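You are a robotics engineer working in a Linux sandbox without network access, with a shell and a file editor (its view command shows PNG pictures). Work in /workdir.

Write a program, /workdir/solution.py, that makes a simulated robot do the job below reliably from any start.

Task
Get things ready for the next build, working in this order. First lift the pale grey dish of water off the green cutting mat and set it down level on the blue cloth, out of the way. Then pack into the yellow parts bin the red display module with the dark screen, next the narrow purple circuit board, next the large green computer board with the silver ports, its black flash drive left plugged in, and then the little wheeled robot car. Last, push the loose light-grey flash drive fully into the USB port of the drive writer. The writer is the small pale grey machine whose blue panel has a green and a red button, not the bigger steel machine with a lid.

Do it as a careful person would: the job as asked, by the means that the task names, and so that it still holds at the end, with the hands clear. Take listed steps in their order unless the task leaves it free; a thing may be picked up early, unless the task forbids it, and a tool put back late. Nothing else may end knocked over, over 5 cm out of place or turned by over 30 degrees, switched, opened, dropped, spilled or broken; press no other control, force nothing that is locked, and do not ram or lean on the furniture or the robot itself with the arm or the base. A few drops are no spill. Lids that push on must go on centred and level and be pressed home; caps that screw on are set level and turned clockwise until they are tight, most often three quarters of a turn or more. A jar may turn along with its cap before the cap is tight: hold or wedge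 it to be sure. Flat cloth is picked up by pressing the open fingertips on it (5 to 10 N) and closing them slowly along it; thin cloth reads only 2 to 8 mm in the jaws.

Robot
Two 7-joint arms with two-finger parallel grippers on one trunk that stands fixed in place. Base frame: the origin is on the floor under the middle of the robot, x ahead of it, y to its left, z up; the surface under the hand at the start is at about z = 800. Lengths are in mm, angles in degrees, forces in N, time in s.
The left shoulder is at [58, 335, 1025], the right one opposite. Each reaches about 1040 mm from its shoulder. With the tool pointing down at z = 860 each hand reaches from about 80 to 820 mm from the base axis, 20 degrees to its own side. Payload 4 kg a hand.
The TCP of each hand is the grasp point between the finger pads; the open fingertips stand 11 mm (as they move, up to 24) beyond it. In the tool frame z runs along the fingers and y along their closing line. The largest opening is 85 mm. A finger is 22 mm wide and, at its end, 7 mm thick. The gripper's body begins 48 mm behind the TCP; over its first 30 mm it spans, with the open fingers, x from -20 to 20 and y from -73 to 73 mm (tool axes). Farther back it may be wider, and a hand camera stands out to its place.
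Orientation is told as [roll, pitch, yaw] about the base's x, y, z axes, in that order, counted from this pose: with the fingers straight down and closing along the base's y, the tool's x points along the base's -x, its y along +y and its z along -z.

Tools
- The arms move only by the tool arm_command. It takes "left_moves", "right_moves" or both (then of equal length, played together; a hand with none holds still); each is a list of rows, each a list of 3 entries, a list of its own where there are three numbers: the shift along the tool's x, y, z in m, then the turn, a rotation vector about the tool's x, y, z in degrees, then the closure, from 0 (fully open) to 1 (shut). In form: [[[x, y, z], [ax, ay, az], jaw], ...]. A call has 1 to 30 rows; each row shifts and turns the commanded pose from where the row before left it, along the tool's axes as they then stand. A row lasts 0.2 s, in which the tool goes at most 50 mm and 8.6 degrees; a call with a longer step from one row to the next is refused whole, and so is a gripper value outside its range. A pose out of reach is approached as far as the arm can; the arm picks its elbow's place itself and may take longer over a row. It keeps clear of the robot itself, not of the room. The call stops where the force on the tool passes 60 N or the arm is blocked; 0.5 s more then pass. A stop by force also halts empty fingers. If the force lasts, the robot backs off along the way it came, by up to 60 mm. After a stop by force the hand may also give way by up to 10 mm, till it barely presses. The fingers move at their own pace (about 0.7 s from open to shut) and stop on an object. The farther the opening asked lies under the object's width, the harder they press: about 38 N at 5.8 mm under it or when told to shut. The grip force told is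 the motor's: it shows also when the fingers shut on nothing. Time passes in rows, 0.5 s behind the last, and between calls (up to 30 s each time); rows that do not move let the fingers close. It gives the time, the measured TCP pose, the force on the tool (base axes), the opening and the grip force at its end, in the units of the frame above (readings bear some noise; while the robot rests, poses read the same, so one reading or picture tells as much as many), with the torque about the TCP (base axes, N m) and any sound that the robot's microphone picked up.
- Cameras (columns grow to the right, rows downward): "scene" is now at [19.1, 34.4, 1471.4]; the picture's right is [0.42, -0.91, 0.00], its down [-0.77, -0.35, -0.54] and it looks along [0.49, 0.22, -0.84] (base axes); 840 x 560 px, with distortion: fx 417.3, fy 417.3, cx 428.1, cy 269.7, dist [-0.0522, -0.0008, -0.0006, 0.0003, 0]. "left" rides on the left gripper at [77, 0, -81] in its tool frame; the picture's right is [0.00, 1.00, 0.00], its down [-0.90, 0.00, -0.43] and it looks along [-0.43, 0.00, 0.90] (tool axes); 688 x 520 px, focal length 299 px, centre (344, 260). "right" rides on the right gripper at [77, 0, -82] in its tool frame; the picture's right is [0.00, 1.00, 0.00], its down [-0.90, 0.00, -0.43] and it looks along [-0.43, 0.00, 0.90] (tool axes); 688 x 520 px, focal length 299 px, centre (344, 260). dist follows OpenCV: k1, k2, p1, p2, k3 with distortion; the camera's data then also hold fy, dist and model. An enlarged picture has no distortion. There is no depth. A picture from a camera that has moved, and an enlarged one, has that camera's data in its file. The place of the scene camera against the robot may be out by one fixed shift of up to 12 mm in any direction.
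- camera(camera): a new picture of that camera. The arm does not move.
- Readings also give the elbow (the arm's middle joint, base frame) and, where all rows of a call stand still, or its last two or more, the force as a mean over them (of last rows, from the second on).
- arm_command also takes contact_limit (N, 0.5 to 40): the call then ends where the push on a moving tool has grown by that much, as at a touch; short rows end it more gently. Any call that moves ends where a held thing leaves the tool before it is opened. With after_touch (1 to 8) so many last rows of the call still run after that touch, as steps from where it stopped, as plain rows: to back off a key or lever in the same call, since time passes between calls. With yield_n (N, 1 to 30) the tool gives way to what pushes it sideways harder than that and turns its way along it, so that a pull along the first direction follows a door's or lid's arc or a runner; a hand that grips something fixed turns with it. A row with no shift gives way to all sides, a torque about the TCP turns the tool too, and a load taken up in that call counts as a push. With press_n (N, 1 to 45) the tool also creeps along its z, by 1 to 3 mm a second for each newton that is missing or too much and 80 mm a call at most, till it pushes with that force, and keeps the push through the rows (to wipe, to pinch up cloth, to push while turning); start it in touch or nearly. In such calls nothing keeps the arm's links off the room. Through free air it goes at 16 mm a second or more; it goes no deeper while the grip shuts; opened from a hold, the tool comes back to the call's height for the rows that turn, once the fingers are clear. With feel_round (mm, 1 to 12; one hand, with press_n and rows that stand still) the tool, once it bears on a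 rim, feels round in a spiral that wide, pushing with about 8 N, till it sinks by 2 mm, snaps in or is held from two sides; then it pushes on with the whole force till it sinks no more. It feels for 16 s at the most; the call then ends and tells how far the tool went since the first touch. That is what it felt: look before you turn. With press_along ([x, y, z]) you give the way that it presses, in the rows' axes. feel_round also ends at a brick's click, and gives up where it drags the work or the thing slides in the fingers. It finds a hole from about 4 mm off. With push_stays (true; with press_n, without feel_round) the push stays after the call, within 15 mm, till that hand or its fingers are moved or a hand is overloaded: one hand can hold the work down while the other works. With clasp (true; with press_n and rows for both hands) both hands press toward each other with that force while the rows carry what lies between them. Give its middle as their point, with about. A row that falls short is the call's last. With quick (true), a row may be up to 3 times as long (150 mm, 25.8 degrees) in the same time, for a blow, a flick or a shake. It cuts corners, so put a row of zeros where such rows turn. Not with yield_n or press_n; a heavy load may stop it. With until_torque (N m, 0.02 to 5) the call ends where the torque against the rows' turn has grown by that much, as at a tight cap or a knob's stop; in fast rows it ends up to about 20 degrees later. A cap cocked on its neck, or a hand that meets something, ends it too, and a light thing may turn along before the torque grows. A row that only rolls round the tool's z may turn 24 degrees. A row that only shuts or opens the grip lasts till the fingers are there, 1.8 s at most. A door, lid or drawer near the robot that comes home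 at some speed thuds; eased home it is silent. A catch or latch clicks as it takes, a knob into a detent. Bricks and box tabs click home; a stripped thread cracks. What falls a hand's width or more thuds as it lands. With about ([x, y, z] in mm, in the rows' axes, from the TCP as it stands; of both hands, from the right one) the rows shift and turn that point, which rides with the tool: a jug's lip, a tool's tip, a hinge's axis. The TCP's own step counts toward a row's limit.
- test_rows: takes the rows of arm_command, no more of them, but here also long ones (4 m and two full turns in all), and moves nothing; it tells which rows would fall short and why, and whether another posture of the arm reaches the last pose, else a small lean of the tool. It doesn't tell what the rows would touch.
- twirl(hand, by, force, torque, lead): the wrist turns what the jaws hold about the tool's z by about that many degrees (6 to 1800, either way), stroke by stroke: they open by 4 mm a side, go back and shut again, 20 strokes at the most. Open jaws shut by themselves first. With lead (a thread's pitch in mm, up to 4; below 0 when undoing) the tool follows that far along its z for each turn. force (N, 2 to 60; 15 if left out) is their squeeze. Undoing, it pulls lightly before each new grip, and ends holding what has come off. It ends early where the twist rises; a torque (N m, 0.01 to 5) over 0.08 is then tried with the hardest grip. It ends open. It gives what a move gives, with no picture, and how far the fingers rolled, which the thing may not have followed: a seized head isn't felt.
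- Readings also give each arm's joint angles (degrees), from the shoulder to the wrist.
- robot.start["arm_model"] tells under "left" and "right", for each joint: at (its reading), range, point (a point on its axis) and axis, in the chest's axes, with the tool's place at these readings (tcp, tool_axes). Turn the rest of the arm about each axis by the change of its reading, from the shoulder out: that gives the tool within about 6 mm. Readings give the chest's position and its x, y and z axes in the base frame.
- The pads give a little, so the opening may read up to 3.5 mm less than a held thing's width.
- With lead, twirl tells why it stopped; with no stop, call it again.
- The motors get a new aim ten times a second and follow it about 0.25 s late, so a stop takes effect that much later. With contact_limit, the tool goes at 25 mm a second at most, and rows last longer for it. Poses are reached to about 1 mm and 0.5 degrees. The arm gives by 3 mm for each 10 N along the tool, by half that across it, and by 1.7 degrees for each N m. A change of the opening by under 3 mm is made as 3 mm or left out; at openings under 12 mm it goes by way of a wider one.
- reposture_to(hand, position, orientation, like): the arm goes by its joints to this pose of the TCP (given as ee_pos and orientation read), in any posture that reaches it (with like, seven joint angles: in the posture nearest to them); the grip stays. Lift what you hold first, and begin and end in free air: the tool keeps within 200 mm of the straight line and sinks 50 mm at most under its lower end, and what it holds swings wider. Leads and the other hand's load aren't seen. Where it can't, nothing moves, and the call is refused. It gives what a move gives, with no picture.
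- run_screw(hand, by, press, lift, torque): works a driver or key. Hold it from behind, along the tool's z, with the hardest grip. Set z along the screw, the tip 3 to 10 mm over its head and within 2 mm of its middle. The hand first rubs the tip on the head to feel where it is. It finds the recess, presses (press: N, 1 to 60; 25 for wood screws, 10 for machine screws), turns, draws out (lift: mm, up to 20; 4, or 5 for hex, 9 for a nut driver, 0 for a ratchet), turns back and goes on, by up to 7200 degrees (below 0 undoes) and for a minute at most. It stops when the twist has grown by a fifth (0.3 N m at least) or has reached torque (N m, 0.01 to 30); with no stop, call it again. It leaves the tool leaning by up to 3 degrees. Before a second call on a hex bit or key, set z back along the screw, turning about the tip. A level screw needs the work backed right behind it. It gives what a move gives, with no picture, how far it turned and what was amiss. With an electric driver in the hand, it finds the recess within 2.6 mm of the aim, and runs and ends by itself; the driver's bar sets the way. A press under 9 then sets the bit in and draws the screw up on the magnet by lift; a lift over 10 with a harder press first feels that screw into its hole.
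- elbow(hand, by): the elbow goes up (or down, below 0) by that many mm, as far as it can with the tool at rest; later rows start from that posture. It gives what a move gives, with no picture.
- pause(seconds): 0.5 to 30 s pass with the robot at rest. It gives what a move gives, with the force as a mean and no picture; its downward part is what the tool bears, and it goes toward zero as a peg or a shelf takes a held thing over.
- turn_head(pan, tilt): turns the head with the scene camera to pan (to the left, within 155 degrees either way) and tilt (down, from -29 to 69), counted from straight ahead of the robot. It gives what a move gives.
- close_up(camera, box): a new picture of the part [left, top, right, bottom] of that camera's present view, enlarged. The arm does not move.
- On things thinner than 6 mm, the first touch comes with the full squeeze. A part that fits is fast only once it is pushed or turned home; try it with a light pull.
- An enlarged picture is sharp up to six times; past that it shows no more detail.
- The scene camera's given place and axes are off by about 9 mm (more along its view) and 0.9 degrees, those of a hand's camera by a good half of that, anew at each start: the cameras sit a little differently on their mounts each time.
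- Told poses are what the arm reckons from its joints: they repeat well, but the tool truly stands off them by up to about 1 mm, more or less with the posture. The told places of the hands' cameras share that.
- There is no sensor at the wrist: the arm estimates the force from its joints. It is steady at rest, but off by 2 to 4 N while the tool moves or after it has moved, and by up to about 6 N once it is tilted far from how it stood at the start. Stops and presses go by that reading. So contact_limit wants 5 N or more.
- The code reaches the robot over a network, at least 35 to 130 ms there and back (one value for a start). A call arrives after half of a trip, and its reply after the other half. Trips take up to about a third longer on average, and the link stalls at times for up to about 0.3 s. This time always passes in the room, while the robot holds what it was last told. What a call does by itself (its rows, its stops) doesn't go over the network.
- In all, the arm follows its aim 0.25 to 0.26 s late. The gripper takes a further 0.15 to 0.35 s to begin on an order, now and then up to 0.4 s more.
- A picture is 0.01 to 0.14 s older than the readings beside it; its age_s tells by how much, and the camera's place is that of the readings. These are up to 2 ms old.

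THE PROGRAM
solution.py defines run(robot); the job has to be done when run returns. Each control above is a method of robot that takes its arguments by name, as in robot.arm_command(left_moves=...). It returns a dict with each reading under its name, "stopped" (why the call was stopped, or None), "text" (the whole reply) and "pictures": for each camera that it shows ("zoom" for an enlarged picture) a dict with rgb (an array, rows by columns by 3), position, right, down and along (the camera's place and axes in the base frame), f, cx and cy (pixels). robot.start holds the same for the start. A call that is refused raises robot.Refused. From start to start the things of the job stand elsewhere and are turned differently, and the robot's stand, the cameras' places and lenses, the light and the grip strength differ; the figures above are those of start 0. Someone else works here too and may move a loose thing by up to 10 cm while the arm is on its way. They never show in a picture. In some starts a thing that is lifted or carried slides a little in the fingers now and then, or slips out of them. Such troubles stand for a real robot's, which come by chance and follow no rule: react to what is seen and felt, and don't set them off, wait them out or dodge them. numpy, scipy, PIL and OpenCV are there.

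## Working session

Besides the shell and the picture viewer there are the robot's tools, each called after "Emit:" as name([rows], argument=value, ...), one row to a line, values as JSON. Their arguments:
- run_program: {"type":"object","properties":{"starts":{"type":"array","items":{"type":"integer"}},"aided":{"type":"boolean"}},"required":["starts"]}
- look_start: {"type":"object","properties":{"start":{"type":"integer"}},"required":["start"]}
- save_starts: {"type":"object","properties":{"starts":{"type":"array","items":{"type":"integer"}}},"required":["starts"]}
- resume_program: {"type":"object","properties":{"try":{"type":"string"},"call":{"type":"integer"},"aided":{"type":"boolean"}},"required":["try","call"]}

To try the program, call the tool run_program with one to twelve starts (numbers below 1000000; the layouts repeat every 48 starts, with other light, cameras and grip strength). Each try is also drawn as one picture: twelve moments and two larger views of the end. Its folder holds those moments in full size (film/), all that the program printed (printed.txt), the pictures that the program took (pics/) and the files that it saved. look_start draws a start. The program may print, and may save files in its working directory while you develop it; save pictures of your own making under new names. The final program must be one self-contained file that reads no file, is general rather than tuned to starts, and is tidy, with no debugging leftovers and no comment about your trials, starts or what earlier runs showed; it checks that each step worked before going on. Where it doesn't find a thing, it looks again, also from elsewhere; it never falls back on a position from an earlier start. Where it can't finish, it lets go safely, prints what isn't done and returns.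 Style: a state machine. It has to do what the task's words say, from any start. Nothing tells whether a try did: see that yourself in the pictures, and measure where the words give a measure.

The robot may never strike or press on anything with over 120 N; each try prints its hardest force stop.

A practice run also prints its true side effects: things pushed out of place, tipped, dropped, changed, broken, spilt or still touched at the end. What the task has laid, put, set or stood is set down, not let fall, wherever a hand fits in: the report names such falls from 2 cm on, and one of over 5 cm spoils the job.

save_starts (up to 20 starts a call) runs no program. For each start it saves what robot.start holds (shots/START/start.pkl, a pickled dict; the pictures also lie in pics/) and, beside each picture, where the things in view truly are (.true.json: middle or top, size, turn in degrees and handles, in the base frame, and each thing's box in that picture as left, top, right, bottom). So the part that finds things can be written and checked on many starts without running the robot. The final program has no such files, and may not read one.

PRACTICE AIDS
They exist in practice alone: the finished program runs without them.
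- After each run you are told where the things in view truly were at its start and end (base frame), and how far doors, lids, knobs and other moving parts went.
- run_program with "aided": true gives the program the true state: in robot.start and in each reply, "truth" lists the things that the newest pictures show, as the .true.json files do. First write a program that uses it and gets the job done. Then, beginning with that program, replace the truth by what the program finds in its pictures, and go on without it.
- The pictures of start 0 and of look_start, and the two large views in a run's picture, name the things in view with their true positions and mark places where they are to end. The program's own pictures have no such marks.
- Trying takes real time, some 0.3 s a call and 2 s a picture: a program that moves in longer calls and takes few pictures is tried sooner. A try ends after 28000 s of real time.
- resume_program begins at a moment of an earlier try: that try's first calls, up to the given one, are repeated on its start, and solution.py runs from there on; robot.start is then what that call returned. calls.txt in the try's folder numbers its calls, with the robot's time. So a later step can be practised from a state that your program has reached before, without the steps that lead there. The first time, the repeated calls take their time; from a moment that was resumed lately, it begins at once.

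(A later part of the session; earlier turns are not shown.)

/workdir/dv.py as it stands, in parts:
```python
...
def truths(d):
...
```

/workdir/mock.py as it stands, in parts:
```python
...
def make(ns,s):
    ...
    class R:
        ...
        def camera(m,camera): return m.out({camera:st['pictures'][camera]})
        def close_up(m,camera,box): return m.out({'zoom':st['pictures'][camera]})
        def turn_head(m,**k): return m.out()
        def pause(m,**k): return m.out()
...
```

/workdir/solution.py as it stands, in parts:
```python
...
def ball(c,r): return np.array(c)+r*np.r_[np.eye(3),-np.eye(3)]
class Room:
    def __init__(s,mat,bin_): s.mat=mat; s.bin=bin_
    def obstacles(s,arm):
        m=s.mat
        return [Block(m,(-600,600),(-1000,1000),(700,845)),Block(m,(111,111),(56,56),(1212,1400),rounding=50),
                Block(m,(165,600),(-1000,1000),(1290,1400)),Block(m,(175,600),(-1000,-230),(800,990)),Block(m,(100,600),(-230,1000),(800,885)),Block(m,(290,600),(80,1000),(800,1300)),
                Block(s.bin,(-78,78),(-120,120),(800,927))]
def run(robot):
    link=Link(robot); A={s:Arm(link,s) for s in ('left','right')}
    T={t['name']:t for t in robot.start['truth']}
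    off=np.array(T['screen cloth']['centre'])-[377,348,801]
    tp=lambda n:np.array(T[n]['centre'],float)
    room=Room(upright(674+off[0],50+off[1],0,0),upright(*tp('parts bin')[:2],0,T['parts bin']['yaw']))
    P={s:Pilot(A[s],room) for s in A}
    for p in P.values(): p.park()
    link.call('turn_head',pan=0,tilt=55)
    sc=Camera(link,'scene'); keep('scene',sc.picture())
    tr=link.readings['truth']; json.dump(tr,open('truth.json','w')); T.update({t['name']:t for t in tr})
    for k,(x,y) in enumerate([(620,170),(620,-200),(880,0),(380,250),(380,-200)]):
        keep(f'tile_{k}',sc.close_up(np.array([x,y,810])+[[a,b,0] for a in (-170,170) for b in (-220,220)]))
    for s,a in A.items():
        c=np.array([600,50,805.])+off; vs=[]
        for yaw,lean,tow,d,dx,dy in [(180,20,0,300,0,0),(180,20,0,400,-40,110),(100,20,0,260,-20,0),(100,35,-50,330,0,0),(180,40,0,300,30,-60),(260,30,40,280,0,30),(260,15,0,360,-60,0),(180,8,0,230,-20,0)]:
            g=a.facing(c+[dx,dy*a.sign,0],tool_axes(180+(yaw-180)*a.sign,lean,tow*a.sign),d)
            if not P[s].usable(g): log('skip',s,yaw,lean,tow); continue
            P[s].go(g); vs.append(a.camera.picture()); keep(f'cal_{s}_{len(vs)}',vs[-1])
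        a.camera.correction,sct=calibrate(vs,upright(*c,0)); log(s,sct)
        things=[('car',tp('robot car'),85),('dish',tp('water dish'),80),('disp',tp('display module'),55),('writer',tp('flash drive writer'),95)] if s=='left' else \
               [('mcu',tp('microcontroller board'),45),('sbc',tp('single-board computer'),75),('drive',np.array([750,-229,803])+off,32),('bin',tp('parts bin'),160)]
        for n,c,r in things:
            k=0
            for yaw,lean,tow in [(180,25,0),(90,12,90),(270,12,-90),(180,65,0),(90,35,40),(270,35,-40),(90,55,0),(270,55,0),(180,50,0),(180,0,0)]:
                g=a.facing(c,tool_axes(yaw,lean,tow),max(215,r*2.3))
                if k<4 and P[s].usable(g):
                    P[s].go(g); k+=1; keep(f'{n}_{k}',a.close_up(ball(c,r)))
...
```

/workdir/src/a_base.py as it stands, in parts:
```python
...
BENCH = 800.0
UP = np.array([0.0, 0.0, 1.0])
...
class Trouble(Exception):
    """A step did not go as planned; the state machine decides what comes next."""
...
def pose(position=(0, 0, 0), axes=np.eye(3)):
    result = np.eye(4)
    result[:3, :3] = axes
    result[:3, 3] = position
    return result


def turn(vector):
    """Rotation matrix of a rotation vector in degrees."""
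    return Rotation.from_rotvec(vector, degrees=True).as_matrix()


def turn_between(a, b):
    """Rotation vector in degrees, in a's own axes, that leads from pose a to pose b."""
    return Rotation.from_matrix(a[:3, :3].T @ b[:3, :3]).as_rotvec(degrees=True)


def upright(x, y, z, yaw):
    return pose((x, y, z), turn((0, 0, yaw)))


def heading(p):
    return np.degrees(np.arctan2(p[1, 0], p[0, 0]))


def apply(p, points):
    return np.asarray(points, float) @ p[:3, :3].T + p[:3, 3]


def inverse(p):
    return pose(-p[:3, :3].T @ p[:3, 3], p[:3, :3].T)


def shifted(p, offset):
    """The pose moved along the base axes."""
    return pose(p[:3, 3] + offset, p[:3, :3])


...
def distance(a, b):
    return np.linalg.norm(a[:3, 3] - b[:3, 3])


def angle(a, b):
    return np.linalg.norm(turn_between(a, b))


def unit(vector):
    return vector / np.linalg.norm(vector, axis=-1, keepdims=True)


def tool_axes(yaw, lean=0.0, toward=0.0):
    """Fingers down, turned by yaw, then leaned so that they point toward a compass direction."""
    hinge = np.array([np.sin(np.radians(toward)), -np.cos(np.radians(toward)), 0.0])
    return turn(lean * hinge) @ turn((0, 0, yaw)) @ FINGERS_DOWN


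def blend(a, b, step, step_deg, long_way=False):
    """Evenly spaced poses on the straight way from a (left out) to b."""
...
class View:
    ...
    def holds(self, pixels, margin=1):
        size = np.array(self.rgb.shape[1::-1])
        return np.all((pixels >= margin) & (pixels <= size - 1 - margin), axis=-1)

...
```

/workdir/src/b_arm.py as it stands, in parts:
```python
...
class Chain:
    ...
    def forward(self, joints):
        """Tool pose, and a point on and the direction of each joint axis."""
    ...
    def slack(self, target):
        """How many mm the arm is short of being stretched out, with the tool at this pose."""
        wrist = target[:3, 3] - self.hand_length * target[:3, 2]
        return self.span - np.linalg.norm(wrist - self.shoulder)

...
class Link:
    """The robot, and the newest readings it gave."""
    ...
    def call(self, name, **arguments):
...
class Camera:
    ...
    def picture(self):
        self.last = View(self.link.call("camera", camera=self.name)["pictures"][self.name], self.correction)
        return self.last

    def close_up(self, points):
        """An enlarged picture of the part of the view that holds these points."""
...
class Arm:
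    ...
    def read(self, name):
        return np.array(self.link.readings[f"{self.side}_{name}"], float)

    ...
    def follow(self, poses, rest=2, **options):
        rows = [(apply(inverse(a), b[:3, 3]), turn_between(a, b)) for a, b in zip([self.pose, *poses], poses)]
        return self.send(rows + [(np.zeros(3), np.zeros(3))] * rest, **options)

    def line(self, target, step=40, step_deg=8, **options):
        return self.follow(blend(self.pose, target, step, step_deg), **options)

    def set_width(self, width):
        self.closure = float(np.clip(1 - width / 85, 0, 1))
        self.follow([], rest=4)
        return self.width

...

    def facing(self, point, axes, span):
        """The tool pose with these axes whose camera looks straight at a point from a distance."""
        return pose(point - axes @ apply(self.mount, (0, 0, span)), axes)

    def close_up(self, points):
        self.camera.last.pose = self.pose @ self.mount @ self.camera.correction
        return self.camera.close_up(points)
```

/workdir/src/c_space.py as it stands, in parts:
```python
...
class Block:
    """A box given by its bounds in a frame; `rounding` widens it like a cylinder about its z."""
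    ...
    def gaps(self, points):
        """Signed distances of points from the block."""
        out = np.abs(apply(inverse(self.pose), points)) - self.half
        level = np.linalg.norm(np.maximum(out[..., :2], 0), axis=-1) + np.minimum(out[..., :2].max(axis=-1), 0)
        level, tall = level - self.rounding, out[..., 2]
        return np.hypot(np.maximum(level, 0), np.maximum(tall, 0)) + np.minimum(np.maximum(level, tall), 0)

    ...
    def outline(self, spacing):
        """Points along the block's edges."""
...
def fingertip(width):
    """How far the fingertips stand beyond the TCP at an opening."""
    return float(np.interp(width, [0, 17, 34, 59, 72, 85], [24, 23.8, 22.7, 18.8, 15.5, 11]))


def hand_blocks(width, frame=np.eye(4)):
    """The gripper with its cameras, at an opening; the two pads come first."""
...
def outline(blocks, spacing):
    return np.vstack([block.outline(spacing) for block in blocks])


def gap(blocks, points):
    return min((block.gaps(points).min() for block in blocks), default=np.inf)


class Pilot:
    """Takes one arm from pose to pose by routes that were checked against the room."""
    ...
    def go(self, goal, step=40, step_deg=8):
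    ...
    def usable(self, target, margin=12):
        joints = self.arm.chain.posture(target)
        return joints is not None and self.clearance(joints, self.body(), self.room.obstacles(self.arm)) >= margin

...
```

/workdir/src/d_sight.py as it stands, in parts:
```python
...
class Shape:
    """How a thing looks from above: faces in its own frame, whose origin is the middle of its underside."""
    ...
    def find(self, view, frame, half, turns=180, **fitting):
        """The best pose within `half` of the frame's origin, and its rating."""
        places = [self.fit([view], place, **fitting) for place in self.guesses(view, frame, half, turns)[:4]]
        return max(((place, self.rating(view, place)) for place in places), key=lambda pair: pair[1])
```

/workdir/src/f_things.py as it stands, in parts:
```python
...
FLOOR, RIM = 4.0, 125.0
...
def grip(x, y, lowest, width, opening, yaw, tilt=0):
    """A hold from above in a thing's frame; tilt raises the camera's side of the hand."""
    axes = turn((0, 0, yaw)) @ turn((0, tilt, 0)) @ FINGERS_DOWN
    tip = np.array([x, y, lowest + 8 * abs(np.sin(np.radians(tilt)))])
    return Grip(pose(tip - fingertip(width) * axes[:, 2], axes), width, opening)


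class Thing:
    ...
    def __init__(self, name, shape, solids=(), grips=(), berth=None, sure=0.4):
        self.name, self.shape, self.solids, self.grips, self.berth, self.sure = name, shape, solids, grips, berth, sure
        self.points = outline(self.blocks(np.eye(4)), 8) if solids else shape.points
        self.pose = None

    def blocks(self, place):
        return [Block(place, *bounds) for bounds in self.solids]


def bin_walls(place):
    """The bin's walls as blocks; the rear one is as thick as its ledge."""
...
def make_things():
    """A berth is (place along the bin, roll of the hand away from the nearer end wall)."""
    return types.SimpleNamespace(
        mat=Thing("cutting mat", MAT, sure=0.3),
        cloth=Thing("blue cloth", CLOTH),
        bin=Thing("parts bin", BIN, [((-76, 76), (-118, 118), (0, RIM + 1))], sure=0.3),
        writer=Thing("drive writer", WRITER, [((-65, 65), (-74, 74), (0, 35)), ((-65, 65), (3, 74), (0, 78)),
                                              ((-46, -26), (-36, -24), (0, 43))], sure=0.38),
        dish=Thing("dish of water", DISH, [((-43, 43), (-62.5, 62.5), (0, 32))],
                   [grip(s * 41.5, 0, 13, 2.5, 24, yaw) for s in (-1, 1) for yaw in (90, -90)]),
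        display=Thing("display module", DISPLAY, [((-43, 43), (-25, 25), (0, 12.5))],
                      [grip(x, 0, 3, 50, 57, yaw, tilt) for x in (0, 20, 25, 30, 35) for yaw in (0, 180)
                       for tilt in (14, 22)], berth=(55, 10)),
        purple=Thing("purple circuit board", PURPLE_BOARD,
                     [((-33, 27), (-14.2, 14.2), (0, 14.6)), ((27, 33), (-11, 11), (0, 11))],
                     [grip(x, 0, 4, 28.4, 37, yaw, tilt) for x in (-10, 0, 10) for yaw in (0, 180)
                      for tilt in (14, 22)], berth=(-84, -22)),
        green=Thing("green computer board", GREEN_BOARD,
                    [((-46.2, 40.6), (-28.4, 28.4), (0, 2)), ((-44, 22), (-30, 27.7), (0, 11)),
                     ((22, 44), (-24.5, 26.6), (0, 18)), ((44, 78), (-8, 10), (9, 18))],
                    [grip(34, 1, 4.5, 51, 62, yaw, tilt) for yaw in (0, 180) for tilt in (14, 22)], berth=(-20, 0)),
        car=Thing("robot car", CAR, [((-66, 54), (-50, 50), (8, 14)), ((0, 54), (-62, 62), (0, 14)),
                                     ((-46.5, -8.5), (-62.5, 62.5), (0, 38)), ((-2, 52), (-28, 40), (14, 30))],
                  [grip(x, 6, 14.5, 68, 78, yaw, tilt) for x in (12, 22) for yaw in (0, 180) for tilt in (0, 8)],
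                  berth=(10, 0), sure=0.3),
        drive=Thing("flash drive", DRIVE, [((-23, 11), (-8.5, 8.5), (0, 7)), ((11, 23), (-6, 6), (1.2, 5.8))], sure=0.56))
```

View /workdir/view/a.png

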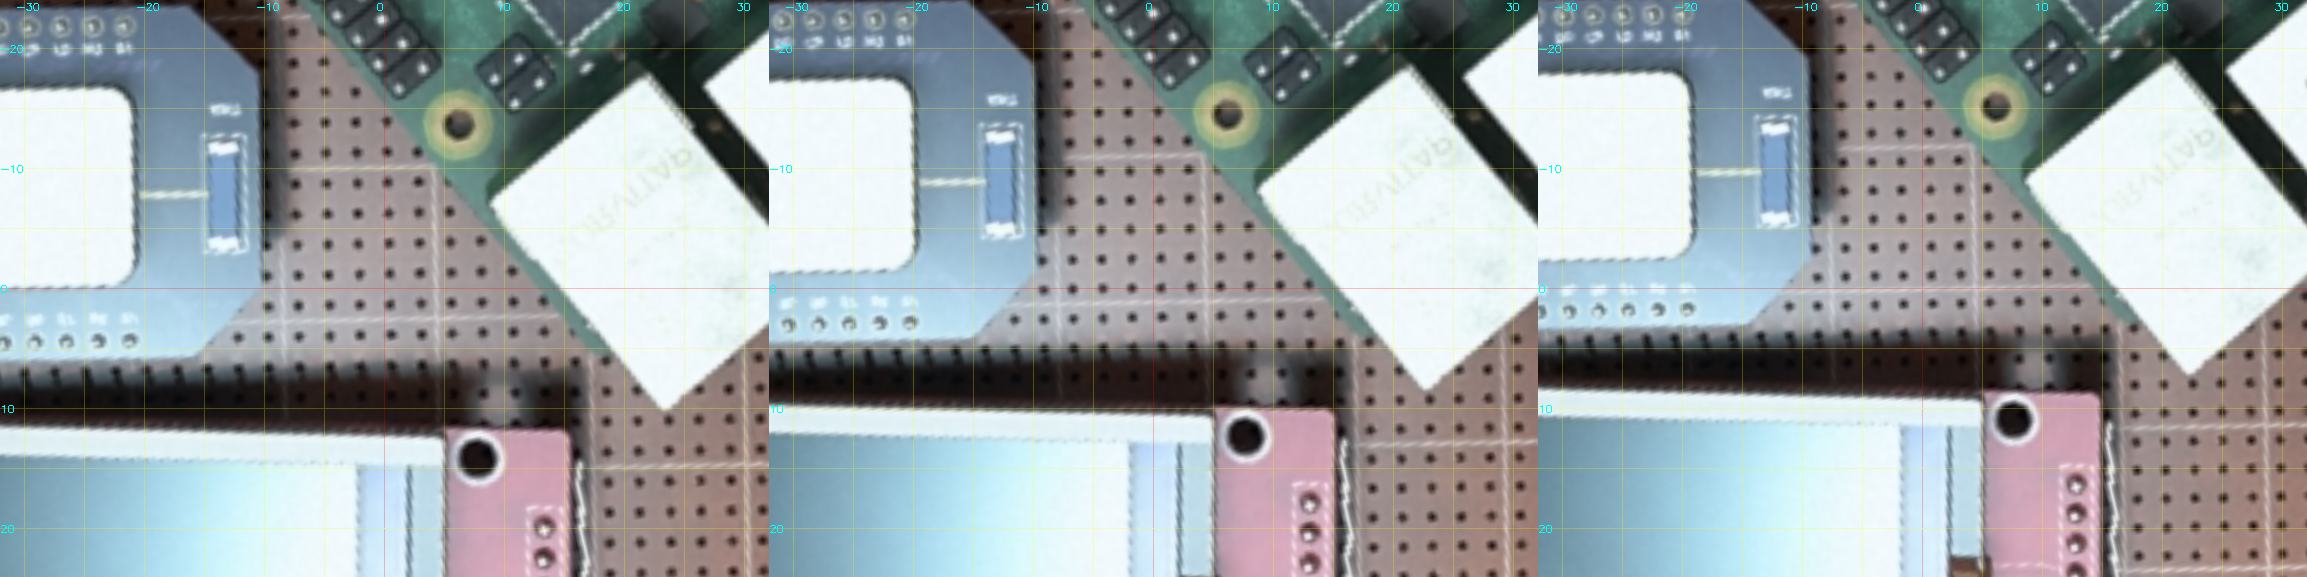

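```bash
cd /workdir && df -h . | tail -1 && du -sh runs && python - <<'E'
s=open('src/f_things.py').read()
s=s.replace('''        self.points = outline(self.blocks(np.eye(4)), 8) if solids else shape.points
        self.pose = None
''','''        self.points = outline(self.blocks(np.eye(4)), 8) if solids else shape.points
        self.pose = None

    @property
    def tops(self):
        """Points on the upper side, for judging how near a finger may come."""
        return apply(self.pose, np.vstack([self.shape.points, self.shape.spots]))
''')
s=s.replace('''[grip(x, 0, 3, 50, 57, yaw, tilt) for x in (0, 20, 25, 30, 35) for yaw in (0, 180)
                       for tilt in (14, 22)], berth=(55, 10))''','''[grip(x, 1, 5, 50, 56, yaw, tilt) for x in (12, 24, 26, 28, 30, 32) for yaw in (0, 180)
                       for tilt in (14, 22)], berth=(57, 18))''')
s=s.replace('''[grip(x, 0, 4, 28.4, 37, yaw, tilt) for x in (-10, 0, 10) for yaw in (0, 180)
                      for tilt in (14, 22)], berth=(-84, -22))''','''[grip(x, 0, 5.5, 28.4, 37, yaw, tilt) for x in (-10, 0, 10) for yaw in (0, 180)
                      for tilt in (14, 22)], berth=(-81, -24))''')
s=s.replace("berth=(-20, 0)","berth=(-16, 0)").replace("berth=(10, 0)","berth=(16, 0)")
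s+='''

class Room:
    """What the arms keep clear of. The bench's fixed furniture is placed by the cutting mat."""

    CLUTTER = 45.0

    def __init__(self, things):
        self.things = things
        self.arms = []

    def furniture(self):
        blocks = [Block(np.eye(4), (-300, 90), (-210, 210), (0, 1650))]
        if self.things.mat.pose is None:
            return blocks + [Block(np.eye(4), (100, 1200), (-1200, 1200), (0, BENCH + 150))]
        mat = self.things.mat.pose
        return blocks + [Block(mat, (111, 111), (56, 56), (418, 600), rounding=48),
                         Block(mat, (165, 600), (-1000, 1000), (490, 600)),
                         Block(mat, (290, 600), (80, 1000), (0, 500)),
                         Block(mat, (175, 600), (-1000, -230), (0, 190)),
                         Block(mat, (170, 600), (190, 1000), (0, 190)),
                         Block(mat, (-130, 600), (330, 1000), (0, 130)),
                         Block(mat, (-40, 600), (-1000, -320), (0, 56))]

    def obstacles(self, arm):
        blocks = self.furniture() + [Block(np.eye(4), (100, 1200), (-1200, 1200), (0, BENCH + self.CLUTTER))]
        for thing in (self.things.bin, self.things.writer):
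            if thing.pose is not None:
                blocks += thing.blocks(thing.pose)
        for other in self.arms:
            if other is not arm:
                blocks += other.bulk()
        return blocks
'''
open('src/f_things.py','w').write(s)
s=open('src/b_arm.py').read()
s=s.replace('''    def facing(self''','''    def bulk(self):
        """Blocks round the hand and the links, for the other arm to keep clear of."""
        points = self.chain.forward(self.joints)[1][[1, 3, 5]]
        blocks = [Block(self.pose, (-20, 20), (-73, 73), (-100, 24)), Block(self.pose, (-53, 96), (-48, 48), (-320, -83))]
        for start, end in zip(points, points[1:]):
            axes = Rotation.align_vectors([end - start], [UP])[0].as_matrix()
            blocks.append(Block(pose(start, axes), (0, 0), (0, 0), (-40, np.linalg.norm(end - start) + 40), rounding=52))
        return blocks

    def facing(self''')
open('src/b_arm.py','w').write(s)
E
cat > src/g_hand.py <<'E'


# ---------------------------------------------------------------- looking and handling

def levelled(place):
    return upright(*place[:3, 3], heading(place))


def patch(centre, half):
    """Corners of a square patch of the bench, with room for what stands on it."""
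    return np.array([(centre[0] + x, centre[1] + y, BENCH + z) for x in (-half, half) for y in (-half, half) for z in (0, 60)])


class Hand:
    """An arm with its pilot, and what it holds."""

    HOVER = 70.0
    CALIBRATION = [(0, 20, 0, 300, 0, 0), (0, 20, 0, 400, -40, 110), (-80, 20, 0, 260, -20, 0),
                   (-80, 35, -50, 330, 0, 0), (0, 40, 0, 300, 30, -60), (80, 30, 40, 280, 0, 30),
                   (80, 15, 0, 360, -60, 0), (0, 8, 0, 230, -20, 0)]

    def __init__(self, link, side, room):
        self.arm = Arm(link, side)
        self.pilot = Pilot(self.arm, room)
        self.room = room
        room.arms.append(self.arm)
        self.held = self.grip = None

    def tour(self, centre):
        """Pictures of one spot from many sides and distances."""
        arm, views = self.arm, []
        for yaw, lean, toward, span, dx, dy in self.CALIBRATION:
            axes = tool_axes(180 + arm.sign * yaw, lean, arm.sign * toward)
            target = arm.facing(centre + [dx, arm.sign * dy, 0], axes, span)
            if self.pilot.usable(target):
                self.pilot.go(target)
                views.append(arm.camera.picture())
        if len(views) < 5:
            raise Trouble(f"the {arm.side} hand cannot look round the mat")
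        return views

    def look(self, points):
        view = self.arm.close_up(points)
        view.screens = hand_blocks(self.arm.width, self.arm.pose)[:8]
        return view

    def look_from_above(self, points, span):
        """Go where the camera has these points in view, as steeply as the arm's reach allows."""
        centre = (points.min(axis=0) + points.max(axis=0)) / 2
        toward = np.degrees(np.arctan2(*(centre - self.arm.chain.shoulder)[1::-1]))
        for extra, lean in itertools.product((0, 80, 160), (25, 15, 35, 45, 55, 65, 0)):
            target = self.arm.facing(centre, tool_axes(180 + toward, lean, toward), span + extra)
            if self.pilot.usable(target):
                self.pilot.go(target)
                return self.look(points)
        raise Trouble(f"the {self.arm.side} hand cannot look there")

    def take_hold(self, thing, hold):
        self.held, self.grip = thing, hold
        self.pilot.load = apply(inverse(hold.pose), thing.points[::3])

    def let_go(self, opening):
        self.arm.set_width(opening)
        self.held = self.grip = None
        self.pilot.load = np.zeros((0, 3))

    def check_hold(self):
        """Measure how the thing sits in the fingers now; tells how far it has shifted, in mm."""
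        thing, arm = self.held, self.arm
        expected = arm.pose @ inverse(self.grip.pose)
        if arm.width > self.grip.width - 8:
            view = self.look(apply(expected, 1.25 * thing.points))
            place, rating = thing.shape.find(view, expected, 15, turns=15, play=(99, 99, 5, 3, 8, 99))
            if rating > 0.7 * thing.sure:
                thing.pose = place
                self.take_hold(thing, self.grip._replace(pose=inverse(place) @ arm.pose))
                return np.linalg.norm(apply(place, thing.points) - apply(expected, thing.points), axis=1).max()
        raise Trouble(f"the {thing.name} is not seen in the fingers")

    def lower(self, target, slow=12.0, limit=6.0):
        """Move to the target, creeping over the last stretch; tells how many mm short a touch ended it."""
        arm = self.arm
        length = distance(arm.pose, target)
        near = shifted(target, (arm.pose[:3, 3] - target[:3, 3]) * min(1.0, slow / max(length, 1e-6)))
        rows = (blend(arm.pose, near, 5, 1) if length > slow else []) + blend(near, target, 1.5, 1)
        stopped = arm.follow(rows, contact_limit=limit)
        return max(distance(arm.pose, target), 0.01) if stopped else 0.0

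    def rise(self, height, step=15):
        target = shifted(self.arm.pose, height * UP)
        self.arm.follow(blend(self.arm.pose, shifted(self.arm.pose, min(height, 12) * UP), 4, 1)
                        + blend(shifted(self.arm.pose, min(height, 12) * UP), target, step, 1))
E
cat > src/h_job.py <<'E'


# ---------------------------------------------------------------- the job

class Job:
    """The state machine: each state does one step, checks it, and names the next state."""

    PATIENCE = 6

    def __init__(self, robot):
        self.link = Link(robot)
        self.things = things = make_things()
        self.room = Room(things)
        self.head = Camera(self.link, "scene")
        self.hands = [Hand(self.link, side, self.room) for side in ("left", "right")]
        self.errands = [things.dish, things.display, things.purple, things.green, things.car]
        self.hand = None
        self.packed = {}
        self.berths = {}
        self.troubles = 0

    @property
    def thing(self):
        return self.errands[0]

    def run(self):
        state = self.survey
        while state:
            try:
                state = state()
            except Trouble as trouble:
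                print(f"{state.__name__}: {trouble}")
                self.troubles += 1
                state = None

    # ------------------------------------------------------------ finding things

    def park(self, *hands):
        for hand in hands or self.hands:
            hand.pilot.park()

    def scan(self, thing, view, centre, half):
        return thing.shape.find(view, upright(centre[0], centre[1], BENCH + 3, 0), half)

    def glance(self, thing, centre, half):
        """Search a patch of the bench with the head camera, then look closely at the best match."""
        place, rating = self.scan(thing, self.head.close_up(patch(centre, half + 0.7 * thing.shape.radius)), centre, half)
        if rating > 0.5 * thing.sure:
            view = self.head.close_up(apply(place, thing.points) + 25 * unit(apply(place, thing.points) - place[:3, 3]))
            place, rating = self.scan(thing, view, place[:3, 3], 20)
        return place, rating

    def patches(self, thing, hint):
        """Patches to search: round the last known place or the hint, then all within reach, the nearest first."""
        hint = hint if thing.pose is None else thing.pose[:3, 3]
        grid = [(x, y) for x in (330, 610, 890) for y in (-420, -140, 140, 420)]
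        return [hint[:2], *sorted(grid, key=lambda centre: np.linalg.norm(centre - hint[:2]))]

    def locate(self, thing, hint=None):
        patches = self.patches(thing, hint)
        for centre in patches[:7]:
            place, rating = self.glance(thing, centre, 150)
            if rating > thing.sure:
                thing.pose = place
                return
        raise Trouble(f"the {thing.name} is not to be seen")

    def survey(self):
        things = self.things
        self.park()
        self.link.call("turn_head", pan=0, tilt=55)
        view = self.head.picture()
        for thing in (things.mat, things.bin):
            place, rating = thing.shape.find(view, upright(560, 0, BENCH, 0), (380, 450), turns=90 if thing is things.mat else 180,
                                             play=(99, 99, 15, 1, 1, 99))
            if rating < 0.6 * thing.sure:
                raise Trouble(f"the {thing.name} is not to be seen")
            thing.pose = upright(*place[:2, 3], BENCH, heading(place))
        return self.calibrate

    def calibrate(self):
        things = self.things
        frame = upright(*apply(things.mat.pose, (-74, 0, 5)), 0)
        overview = self.head.close_up(patch(frame[:3, 3], 190))
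        for hand in self.hands:
            hand.arm.camera.correction, self.head.correction = calibrate(hand.tour(frame[:3, 3]), overview, frame)
            self.park(hand)
        view = self.head.picture()
        things.mat.pose = levelled(things.mat.shape.find(view, things.mat.pose, 40, turns=6, play=(99, 99, 1, 0.1, 0.1, 99))[0])
        for thing, hint in ((things.bin, (0, 0)), (things.writer, (250, -70)), (things.dish, (-50, 110)),
                            (things.car, (0, 110)), (things.display, (0, -30)), (things.purple, (0, -30)),
                            (things.green, (0, -30)), (things.cloth, (-280, 280))):
            self.locate(thing, apply(things.mat.pose, (*hint, 0)))
        return self.plan

    # ------------------------------------------------------------ choosing hand, grip and place

    def neighbours(self, thing):
        return [other for other in self.errands if other is not thing and other.pose is not None
                and distance(other.pose, thing.pose) < thing.shape.radius + other.shape.radius + 20]

    def finger_room(self, thing, hold):
        blocks = hand_blocks(hold.opening, levelled(thing.pose) @ hold.pose)[:8]
        return min((gap(blocks, other.tops) for other in self.neighbours(thing)), default=np.inf)

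    def stowings(self, thing, hold):
        """Poses of the thing in the bin's frame, each with the room that it and the hand have there."""
        key = (thing.name, hold.pose.tobytes())
        if key not in self.berths:
            along, roll = thing.berth
            walls = bin_walls(np.eye(4))
            points = np.vstack([thing.points, outline(hand_blocks(hold.opening, hold.pose), 10)])
            self.berths[key] = []
            for yaw in (0, 180):
                place = pose((0, along, 0), turn((roll, 0, 0)) @ turn((0, 0, yaw)))
                place[2, 3] = FLOOR - apply(place, thing.points)[:, 2].min()
                shifts = np.arange(-36, 37, 2.0)
                rooms = np.min([wall.gaps(apply(place, points) + shifts[:, None, None] * [1, 0, 0]) for wall in walls], axis=0)
                best = np.argmax(np.minimum(rooms, 15).min(axis=1) + 0.1 * np.minimum(rooms, 15).mean(axis=1))
                self.berths[key].append((shifted(place, (shifts[best], 0, 0)), rooms[best].min()))
        return self.berths[key]

    def destinations(self, thing, hold):
        """Where the thing may be set down, each with the room there and the height to come in at."""
        if thing.berth is None:
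            cloth = self.things.cloth.pose
            return [(upright(*cloth[:2, 3], BENCH + 2, heading(thing.pose)), np.inf, Hand.HOVER)]
        return [(self.things.bin.pose @ place, room, RIM + 20) for place, room in self.stowings(thing, hold)]

    def ease(self, hand, target, height):
        """How much reach the arm has to spare at a pose and above it; below zero where it cannot get there."""
        above = shifted(target, height * UP)
        chain = hand.arm.chain
        spare = min(chain.slack(target), chain.slack(above))
        if spare < 4 or not hand.pilot.usable(above, 8):
            return -1
        return spare

    def best_destination(self, hand, thing, hold):
        options = [(min(room, 5) + min(ease, 50) / 25, place, height) for place, room, height in self.destinations(thing, hold)
                   if room > 1 and (ease := self.ease(hand, place @ hold.pose, height)) > 0]
        return max(options, key=lambda option: option[0], default=None)

    def plan(self):
        thing, options = self.thing, []
        for hand, hold in itertools.product(self.hands, thing.grips):
            room = self.finger_room(thing, hold)
            if room < -1 or (ease := self.ease(hand, levelled(thing.pose) @ hold.pose, Hand.HOVER)) < 0:
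                continue
            if destination := self.best_destination(hand, thing, hold):
                options.append((2 * min(room, 4) + min(ease, 50) / 25 + destination[0], hand, hold))
        if not options:
            raise Trouble(f"no hand can both take the {thing.name} and set it down")
        _, self.hand, self.hold = max(options, key=lambda option: option[0])
        self.park(*(hand for hand in self.hands if hand is not self.hand))
        return self.grasp

    # ------------------------------------------------------------ moving one thing

    def refit(self, thing, view, half=25, turns=12):
        place, rating = thing.shape.find(view, levelled(thing.pose), half, turns, play=(99, 99, 3, 1, 1, 99))
        if rating > thing.sure:
            thing.pose = place
        return rating > thing.sure

    def grasp(self):
        thing, hand, hold = self.thing, self.hand, self.hold
        arm = hand.arm
        kin = [other for other in thing.grips if angle(other.pose, hold.pose) < 1 and distance(other.pose, hold.pose) < 30]
        arm.set_width(hold.opening)
        for attempt in range(4):
            hand.pilot.go(shifted(levelled(thing.pose) @ hold.pose, Hand.HOVER * UP))
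            view = hand.look(patch(thing.pose[:3, 3], thing.shape.radius + 10))
            if not self.refit(thing, view):
                raise Trouble(f"the {thing.name} is no longer where it was")
            for other in self.neighbours(thing):
                self.refit(other, view, 10, 6)
            hold = max(kin, key=lambda other: min(self.finger_room(thing, other), 4) - 0.01 * distance(other.pose, self.hold.pose))
            target = levelled(thing.pose) @ hold.pose
            if distance(shifted(target, Hand.HOVER * UP), arm.pose) < 6 and angle(target, arm.pose) < 3:
                break
        arm.line(shifted(target, 40 * UP), step=10)
        short = hand.lower(target)
        if short > 2.5:
            hand.rise(Hand.HOVER)
            raise Trouble(f"a finger met something beside the {thing.name}")
        width = arm.set_width(0)
        if not -5 < width - hold.width < 3:
            hand.let_go(hold.opening)
            hand.rise(Hand.HOVER)
            raise Trouble(f"the fingers closed on {width:.0f} mm, not on the {thing.name}")
        hand.take_hold(thing, hold)
        hand.rise(Hand.HOVER + 10, step=8)
        hand.check_hold()
        return self.deliver

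    def deliver(self):
        thing, hand = self.thing, self.hand
        arm = hand.arm
        step, step_deg = (12, 2) if thing.berth is None else (30, 6)
        for attempt in range(4):
            destination = self.best_destination(hand, thing, hand.grip)
            if destination is None:
                raise Trouble(f"the {thing.name} cannot be set down as it is held")
            _, place, height = destination
            target = place @ hand.grip.pose
            if attempt and distance(shifted(target, height * UP), arm.pose) < 6 and angle(target, arm.pose) < 3:
                break
            hand.pilot.go(shifted(target, height * UP), step, step_deg)
            hand.check_hold()
            if thing.berth:
                view = hand.look(apply(self.things.bin.pose, self.things.bin.points))
                view.screens += thing.blocks(thing.pose)
                if not self.refit(self.things.bin, view):
                    raise Trouble("the bin is no longer where it was")
        arm.line(shifted(target, (height - 10) * UP), step=10)
        short = hand.lower(shifted(target, -6 * UP), slow=18 + 18 * (thing is self.things.car))
        print(thing.name, "short", round(short - 6, 1))
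        thing.pose = arm.pose @ inverse(hand.grip.pose)
        hand.let_go(hand.grip.opening)
        hand.rise(height)
        self.errands.pop(0)
        if self.errands:
            return self.plan
        self.park()
        return None


def run(robot):
    Job(robot).run()
E
cat > src/z_dev.py <<'E'


# ======== dev logging ========
import pickle as _pk, time as _t, os as _os, json as _js
_LOG=open('log.txt','w'); _N=[0,0]; _T0=_t.time()
def log(*a): print(*a,file=_LOG,flush=True)
def _f(v): return ' '.join('%.1f'%x for x in np.ravel(v))
def _d6(T): return _f(np.r_[T[:3,3],turn_between(np.eye(4),T)])
_call=Link.call
def _logged(self,name,**a):
    _N[0]+=1
    try: r=_call(self,name,**a)
    except Trouble as e: log(_N[0],name,'REFUSED',e); raise
    if name in('arm_command','reposture_to','pause','elbow'):
        h='left' if 'left_moves' in a or a.get('hand')=='left' else 'right'; rows=a.get(h+'_moves',[])
        opts={k:v for k,v in a.items() if not k.endswith('moves') and name=='arm_command'}
        log(_N[0],'t%.0f'%r['time_s'],name[:3],h[0],len(rows),opts or '','P',_f(r[h+'_ee_pos']),'O',_f(r[h+'_orientation']),'F',_f(r[h+'_contact_force']),'w',r[h+'_gripper_width'],'g',r[h+'_finger_force'],'STOP '+str(r['stopped']) if r['stopped'] else '')
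        extra=[l for l in r['text'].split('\n') if l and not l.startswith(('left_','right_','time_s','chest','head pan'))]
        if extra: log('     >',' | '.join(extra)[:400])
    if r.get('truth'): _TR.update({t['name']+('' if t['name']!='flash drive' else str(len([1 for u in r['truth'][:i] if u['name']=='flash drive']))):t for i,t in enumerate(r['truth'])})
    return r
_TR={}
Link.call=_logged
_find=Shape.find
def _lfind(self,view,frame,half,turns=180,**k):
    t=_t.time(); pl,r=_find(self,view,frame,half,turns,**k); _N[1]+=1
    name=[n for n,v in globals().items() if v is self][0]
    log('   find#%d'%_N[1],name,'call',_N[0],'r %.2f'%r,_d6(pl),'| rel',_d6(inverse(frame)@pl),'%.1fs'%(_t.time()-t))
    d={k_:v for k_,v in view.__dict__.items() if k_ not in('tones','screens','rgb')}; d['jpg']=cv2.imencode('.jpg',view.rgb,[1,95])[1]; d['scr']=[b.__dict__ for b in view.screens]
    _pk.dump((name,d,frame,half,turns,k,pl,r),open('f%03d.pkl'%_N[1],'wb'))
    return pl,r
Shape.find=_lfind
for _n in [n for n,v in vars(Job).items() if callable(v) and n in ('survey','calibrate','plan','grasp','deliver','seek','verify','recover','fetch','hand_over','aim','insert','confirm','finish','give_up','rescue','relay')]:
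    def _wrap(f):
        @functools.wraps(f)
        def g(self,*a,**k):
            log('==',f.__name__,self.errands[0].name if self.errands else '','call',_N[0],'real %.0f'%(_t.time()-_T0))
            try: return f(self,*a,**k)
            except Trouble as e: log('!! TROUBLE',e); raise
        return g
    setattr(Job,_n,_wrap(getattr(Job,_n)))
E
cat > build.sh <<'E'
#!/bin/bash
# ./build.sh dev [extra] | final
cd /workdir; F="src/a_base.py src/b_arm.py src/c_space.py src/d_sight.py src/e_shapes.py src/f_things.py src/g_hand.py src/h_job.py"
if [ "$1" = final ]; then cat $F > solution.py; else cat $F src/z_dev.py $2 > solution.py; fi
python -m py_compile solution.py && wc -l solution.py
E
chmod +x build.sh; ./build.sh dev
cat > plan48.py <<'E'
exec(open('/workdir/dv.py').read())
for f in ['g_hand','h_job']: exec(open(f'/workdir/src/{f}.py').read())
import mock
BINS={19:(317,-208,102)}
def job(s):
    j=Job(mock.make(globals(),s)); T=truths(f'start{s}'); th=j.things; off=T['disp'][:2,3]-[686,43]
    if 'bin' not in T: T['bin']=upright(*(BINS.get(s,(290,-280,30))[:2]),800,BINS.get(s,(0,0,30))[2])
    j.park()
    for a,b in dict(dish='dish',display='disp',purple='mcu',green='sbc',car='car',bin='bin',writer='writer',drive='drive').items(): getattr(th,a).pose=T[b]
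    th.mat.pose=upright(*(off+[674,50]),800,0); th.cloth.pose=upright(*(off+[374,350]),800,0)
    return j
if __name__=='__main__':
  cache={}
  for s in map(int,sys.argv[1:]) if sys.argv[1:] else range(48):
    j=job(s); j.berths=cache; out='%2d'%s; t=time.time()
    while j.errands and j.thing is not j.things.drive:
        try:
            j.plan(); g=j.hold; d=j.best_destination(j.hand,j.thing,g)
            out+=' | %s x%3.0f c%+d t%2.0f r%4.1f d%4.1f'%(j.hand.arm.side[0],apply(g.pose,(0,0,fingertip(g.width)))[0],np.sign(round(g.pose[0,0],1)),np.degrees(np.arcsin(g.pose[2,0])),min(9,j.finger_room(j.thing,g)),d[0])
        except Trouble as e: out+=' | NONE                     '
        j.errands.pop(0)
    print(out,'%.0fs'%(time.time()-t),flush=True)
E
python plan48.py 0 3 14 36 42 13
```

```text
/dev/vda        252G  2.4G   79G   3% /
706M	runs
1278 solution.py
 0 | l x-42 c+0 t 0 r 9.0 d 7.0 | l x 32 c+1 t22 r 2.1 d 7.0 | l x 10 c+1 t22 r 9.0 d 7.0 | l x 34 c+1 t14 r 9.0 d 7.0 | l x 12 c+1 t 8 r 9.0 d 7.0 3s
 3 | l x-42 c+0 t 0 r 9.0 d 7.0 | l x 32 c+1 t22 r 2.1 d 7.0 | l x-10 c-1 t22 r 9.0 d 7.0 | l x 34 c+1 t14 r 9.0 d 7.0 | l x 12 c+1 t 0 r 9.0 d 7.0 2s
14 | l x-42 c+0 t 0 r 9.0 d 7.0 | l x 32 c+1 t22 r 2.1 d 7.0 | r x-10 c-1 t22 r 9.0 d 7.0 | l x 34 c+1 t14 r 9.0 d 7.0 | l x 12 c+1 t 8 r 9.0 d 5.8 2s
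36 | l x-42 c+0 t 0 r 9.0 d 7.0 | l x 32 c+1 t22 r 2.1 d 6.0 | l x 10 c+1 t22 r 9.0 d 7.0 | r x 34 c+1 t14 r 9.0 d 7.0 | l x 12 c+1 t 8 r 9.0 d 5.3 2s
42 | l x-42 c+0 t 0 r 9.0 d 7.0 | l x 32 c+1 t22 r 2.1 d 7.0 | l x 10 c+1 t22 r 9.0 d 7.0 | l x 34 c+1 t14 r 9.0 d 7.0 | l x 22 c+1 t 8 r 9.0 d 7.0 1s
13 | l x-42 c+0 t 0 r 9.0 d 7.0 | l x 32 c+1 t22 r 2.1 d 7.0 | l x 10 c+1 t22 r 9.0 d 7.0 | l x 34 c+1 t14 r 9.0 d 7.0 | l x 12 c+1 t 8 r 9.0 d 7.0 1s
```

```bash
cd /workdir && ls && wc -l src/*.py && cat build.sh
```

```text
__pycache__
build.sh
dev.py
dv.py
mock.py
mont.py
pics
plan48.py
refine.py
runs
shots
solution.py
src
start0
summ.py
summ2.py
view
  211 src/a_base.py
  177 src/b_arm.py
  175 src/c_space.py
  185 src/d_sight.py
   65 src/e_shapes.py
  102 src/f_things.py
   92 src/g_hand.py
  230 src/h_job.py
   22 src/kin0.py
   24 src/x1.py
   31 src/x2.py
   26 src/x3.py
   23 src/x4.py
   51 src/x5.py
   42 src/x6.py
   52 src/xlib.py
   41 src/z_dev.py
 1549 total
#!/bin/bash
# ./build.sh dev [extra] | final
cd /workdir; F="src/a_base.py src/b_arm.py src/c_space.py src/d_sight.py src/e_shapes.py src/f_things.py src/g_hand.py src/h_job.py"
if [ "$1" = final ]; then cat $F > solution.py; else cat $F src/z_dev.py $2 > solution.py; fi
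python -m py_compile solution.py && wc -l solution.py
```

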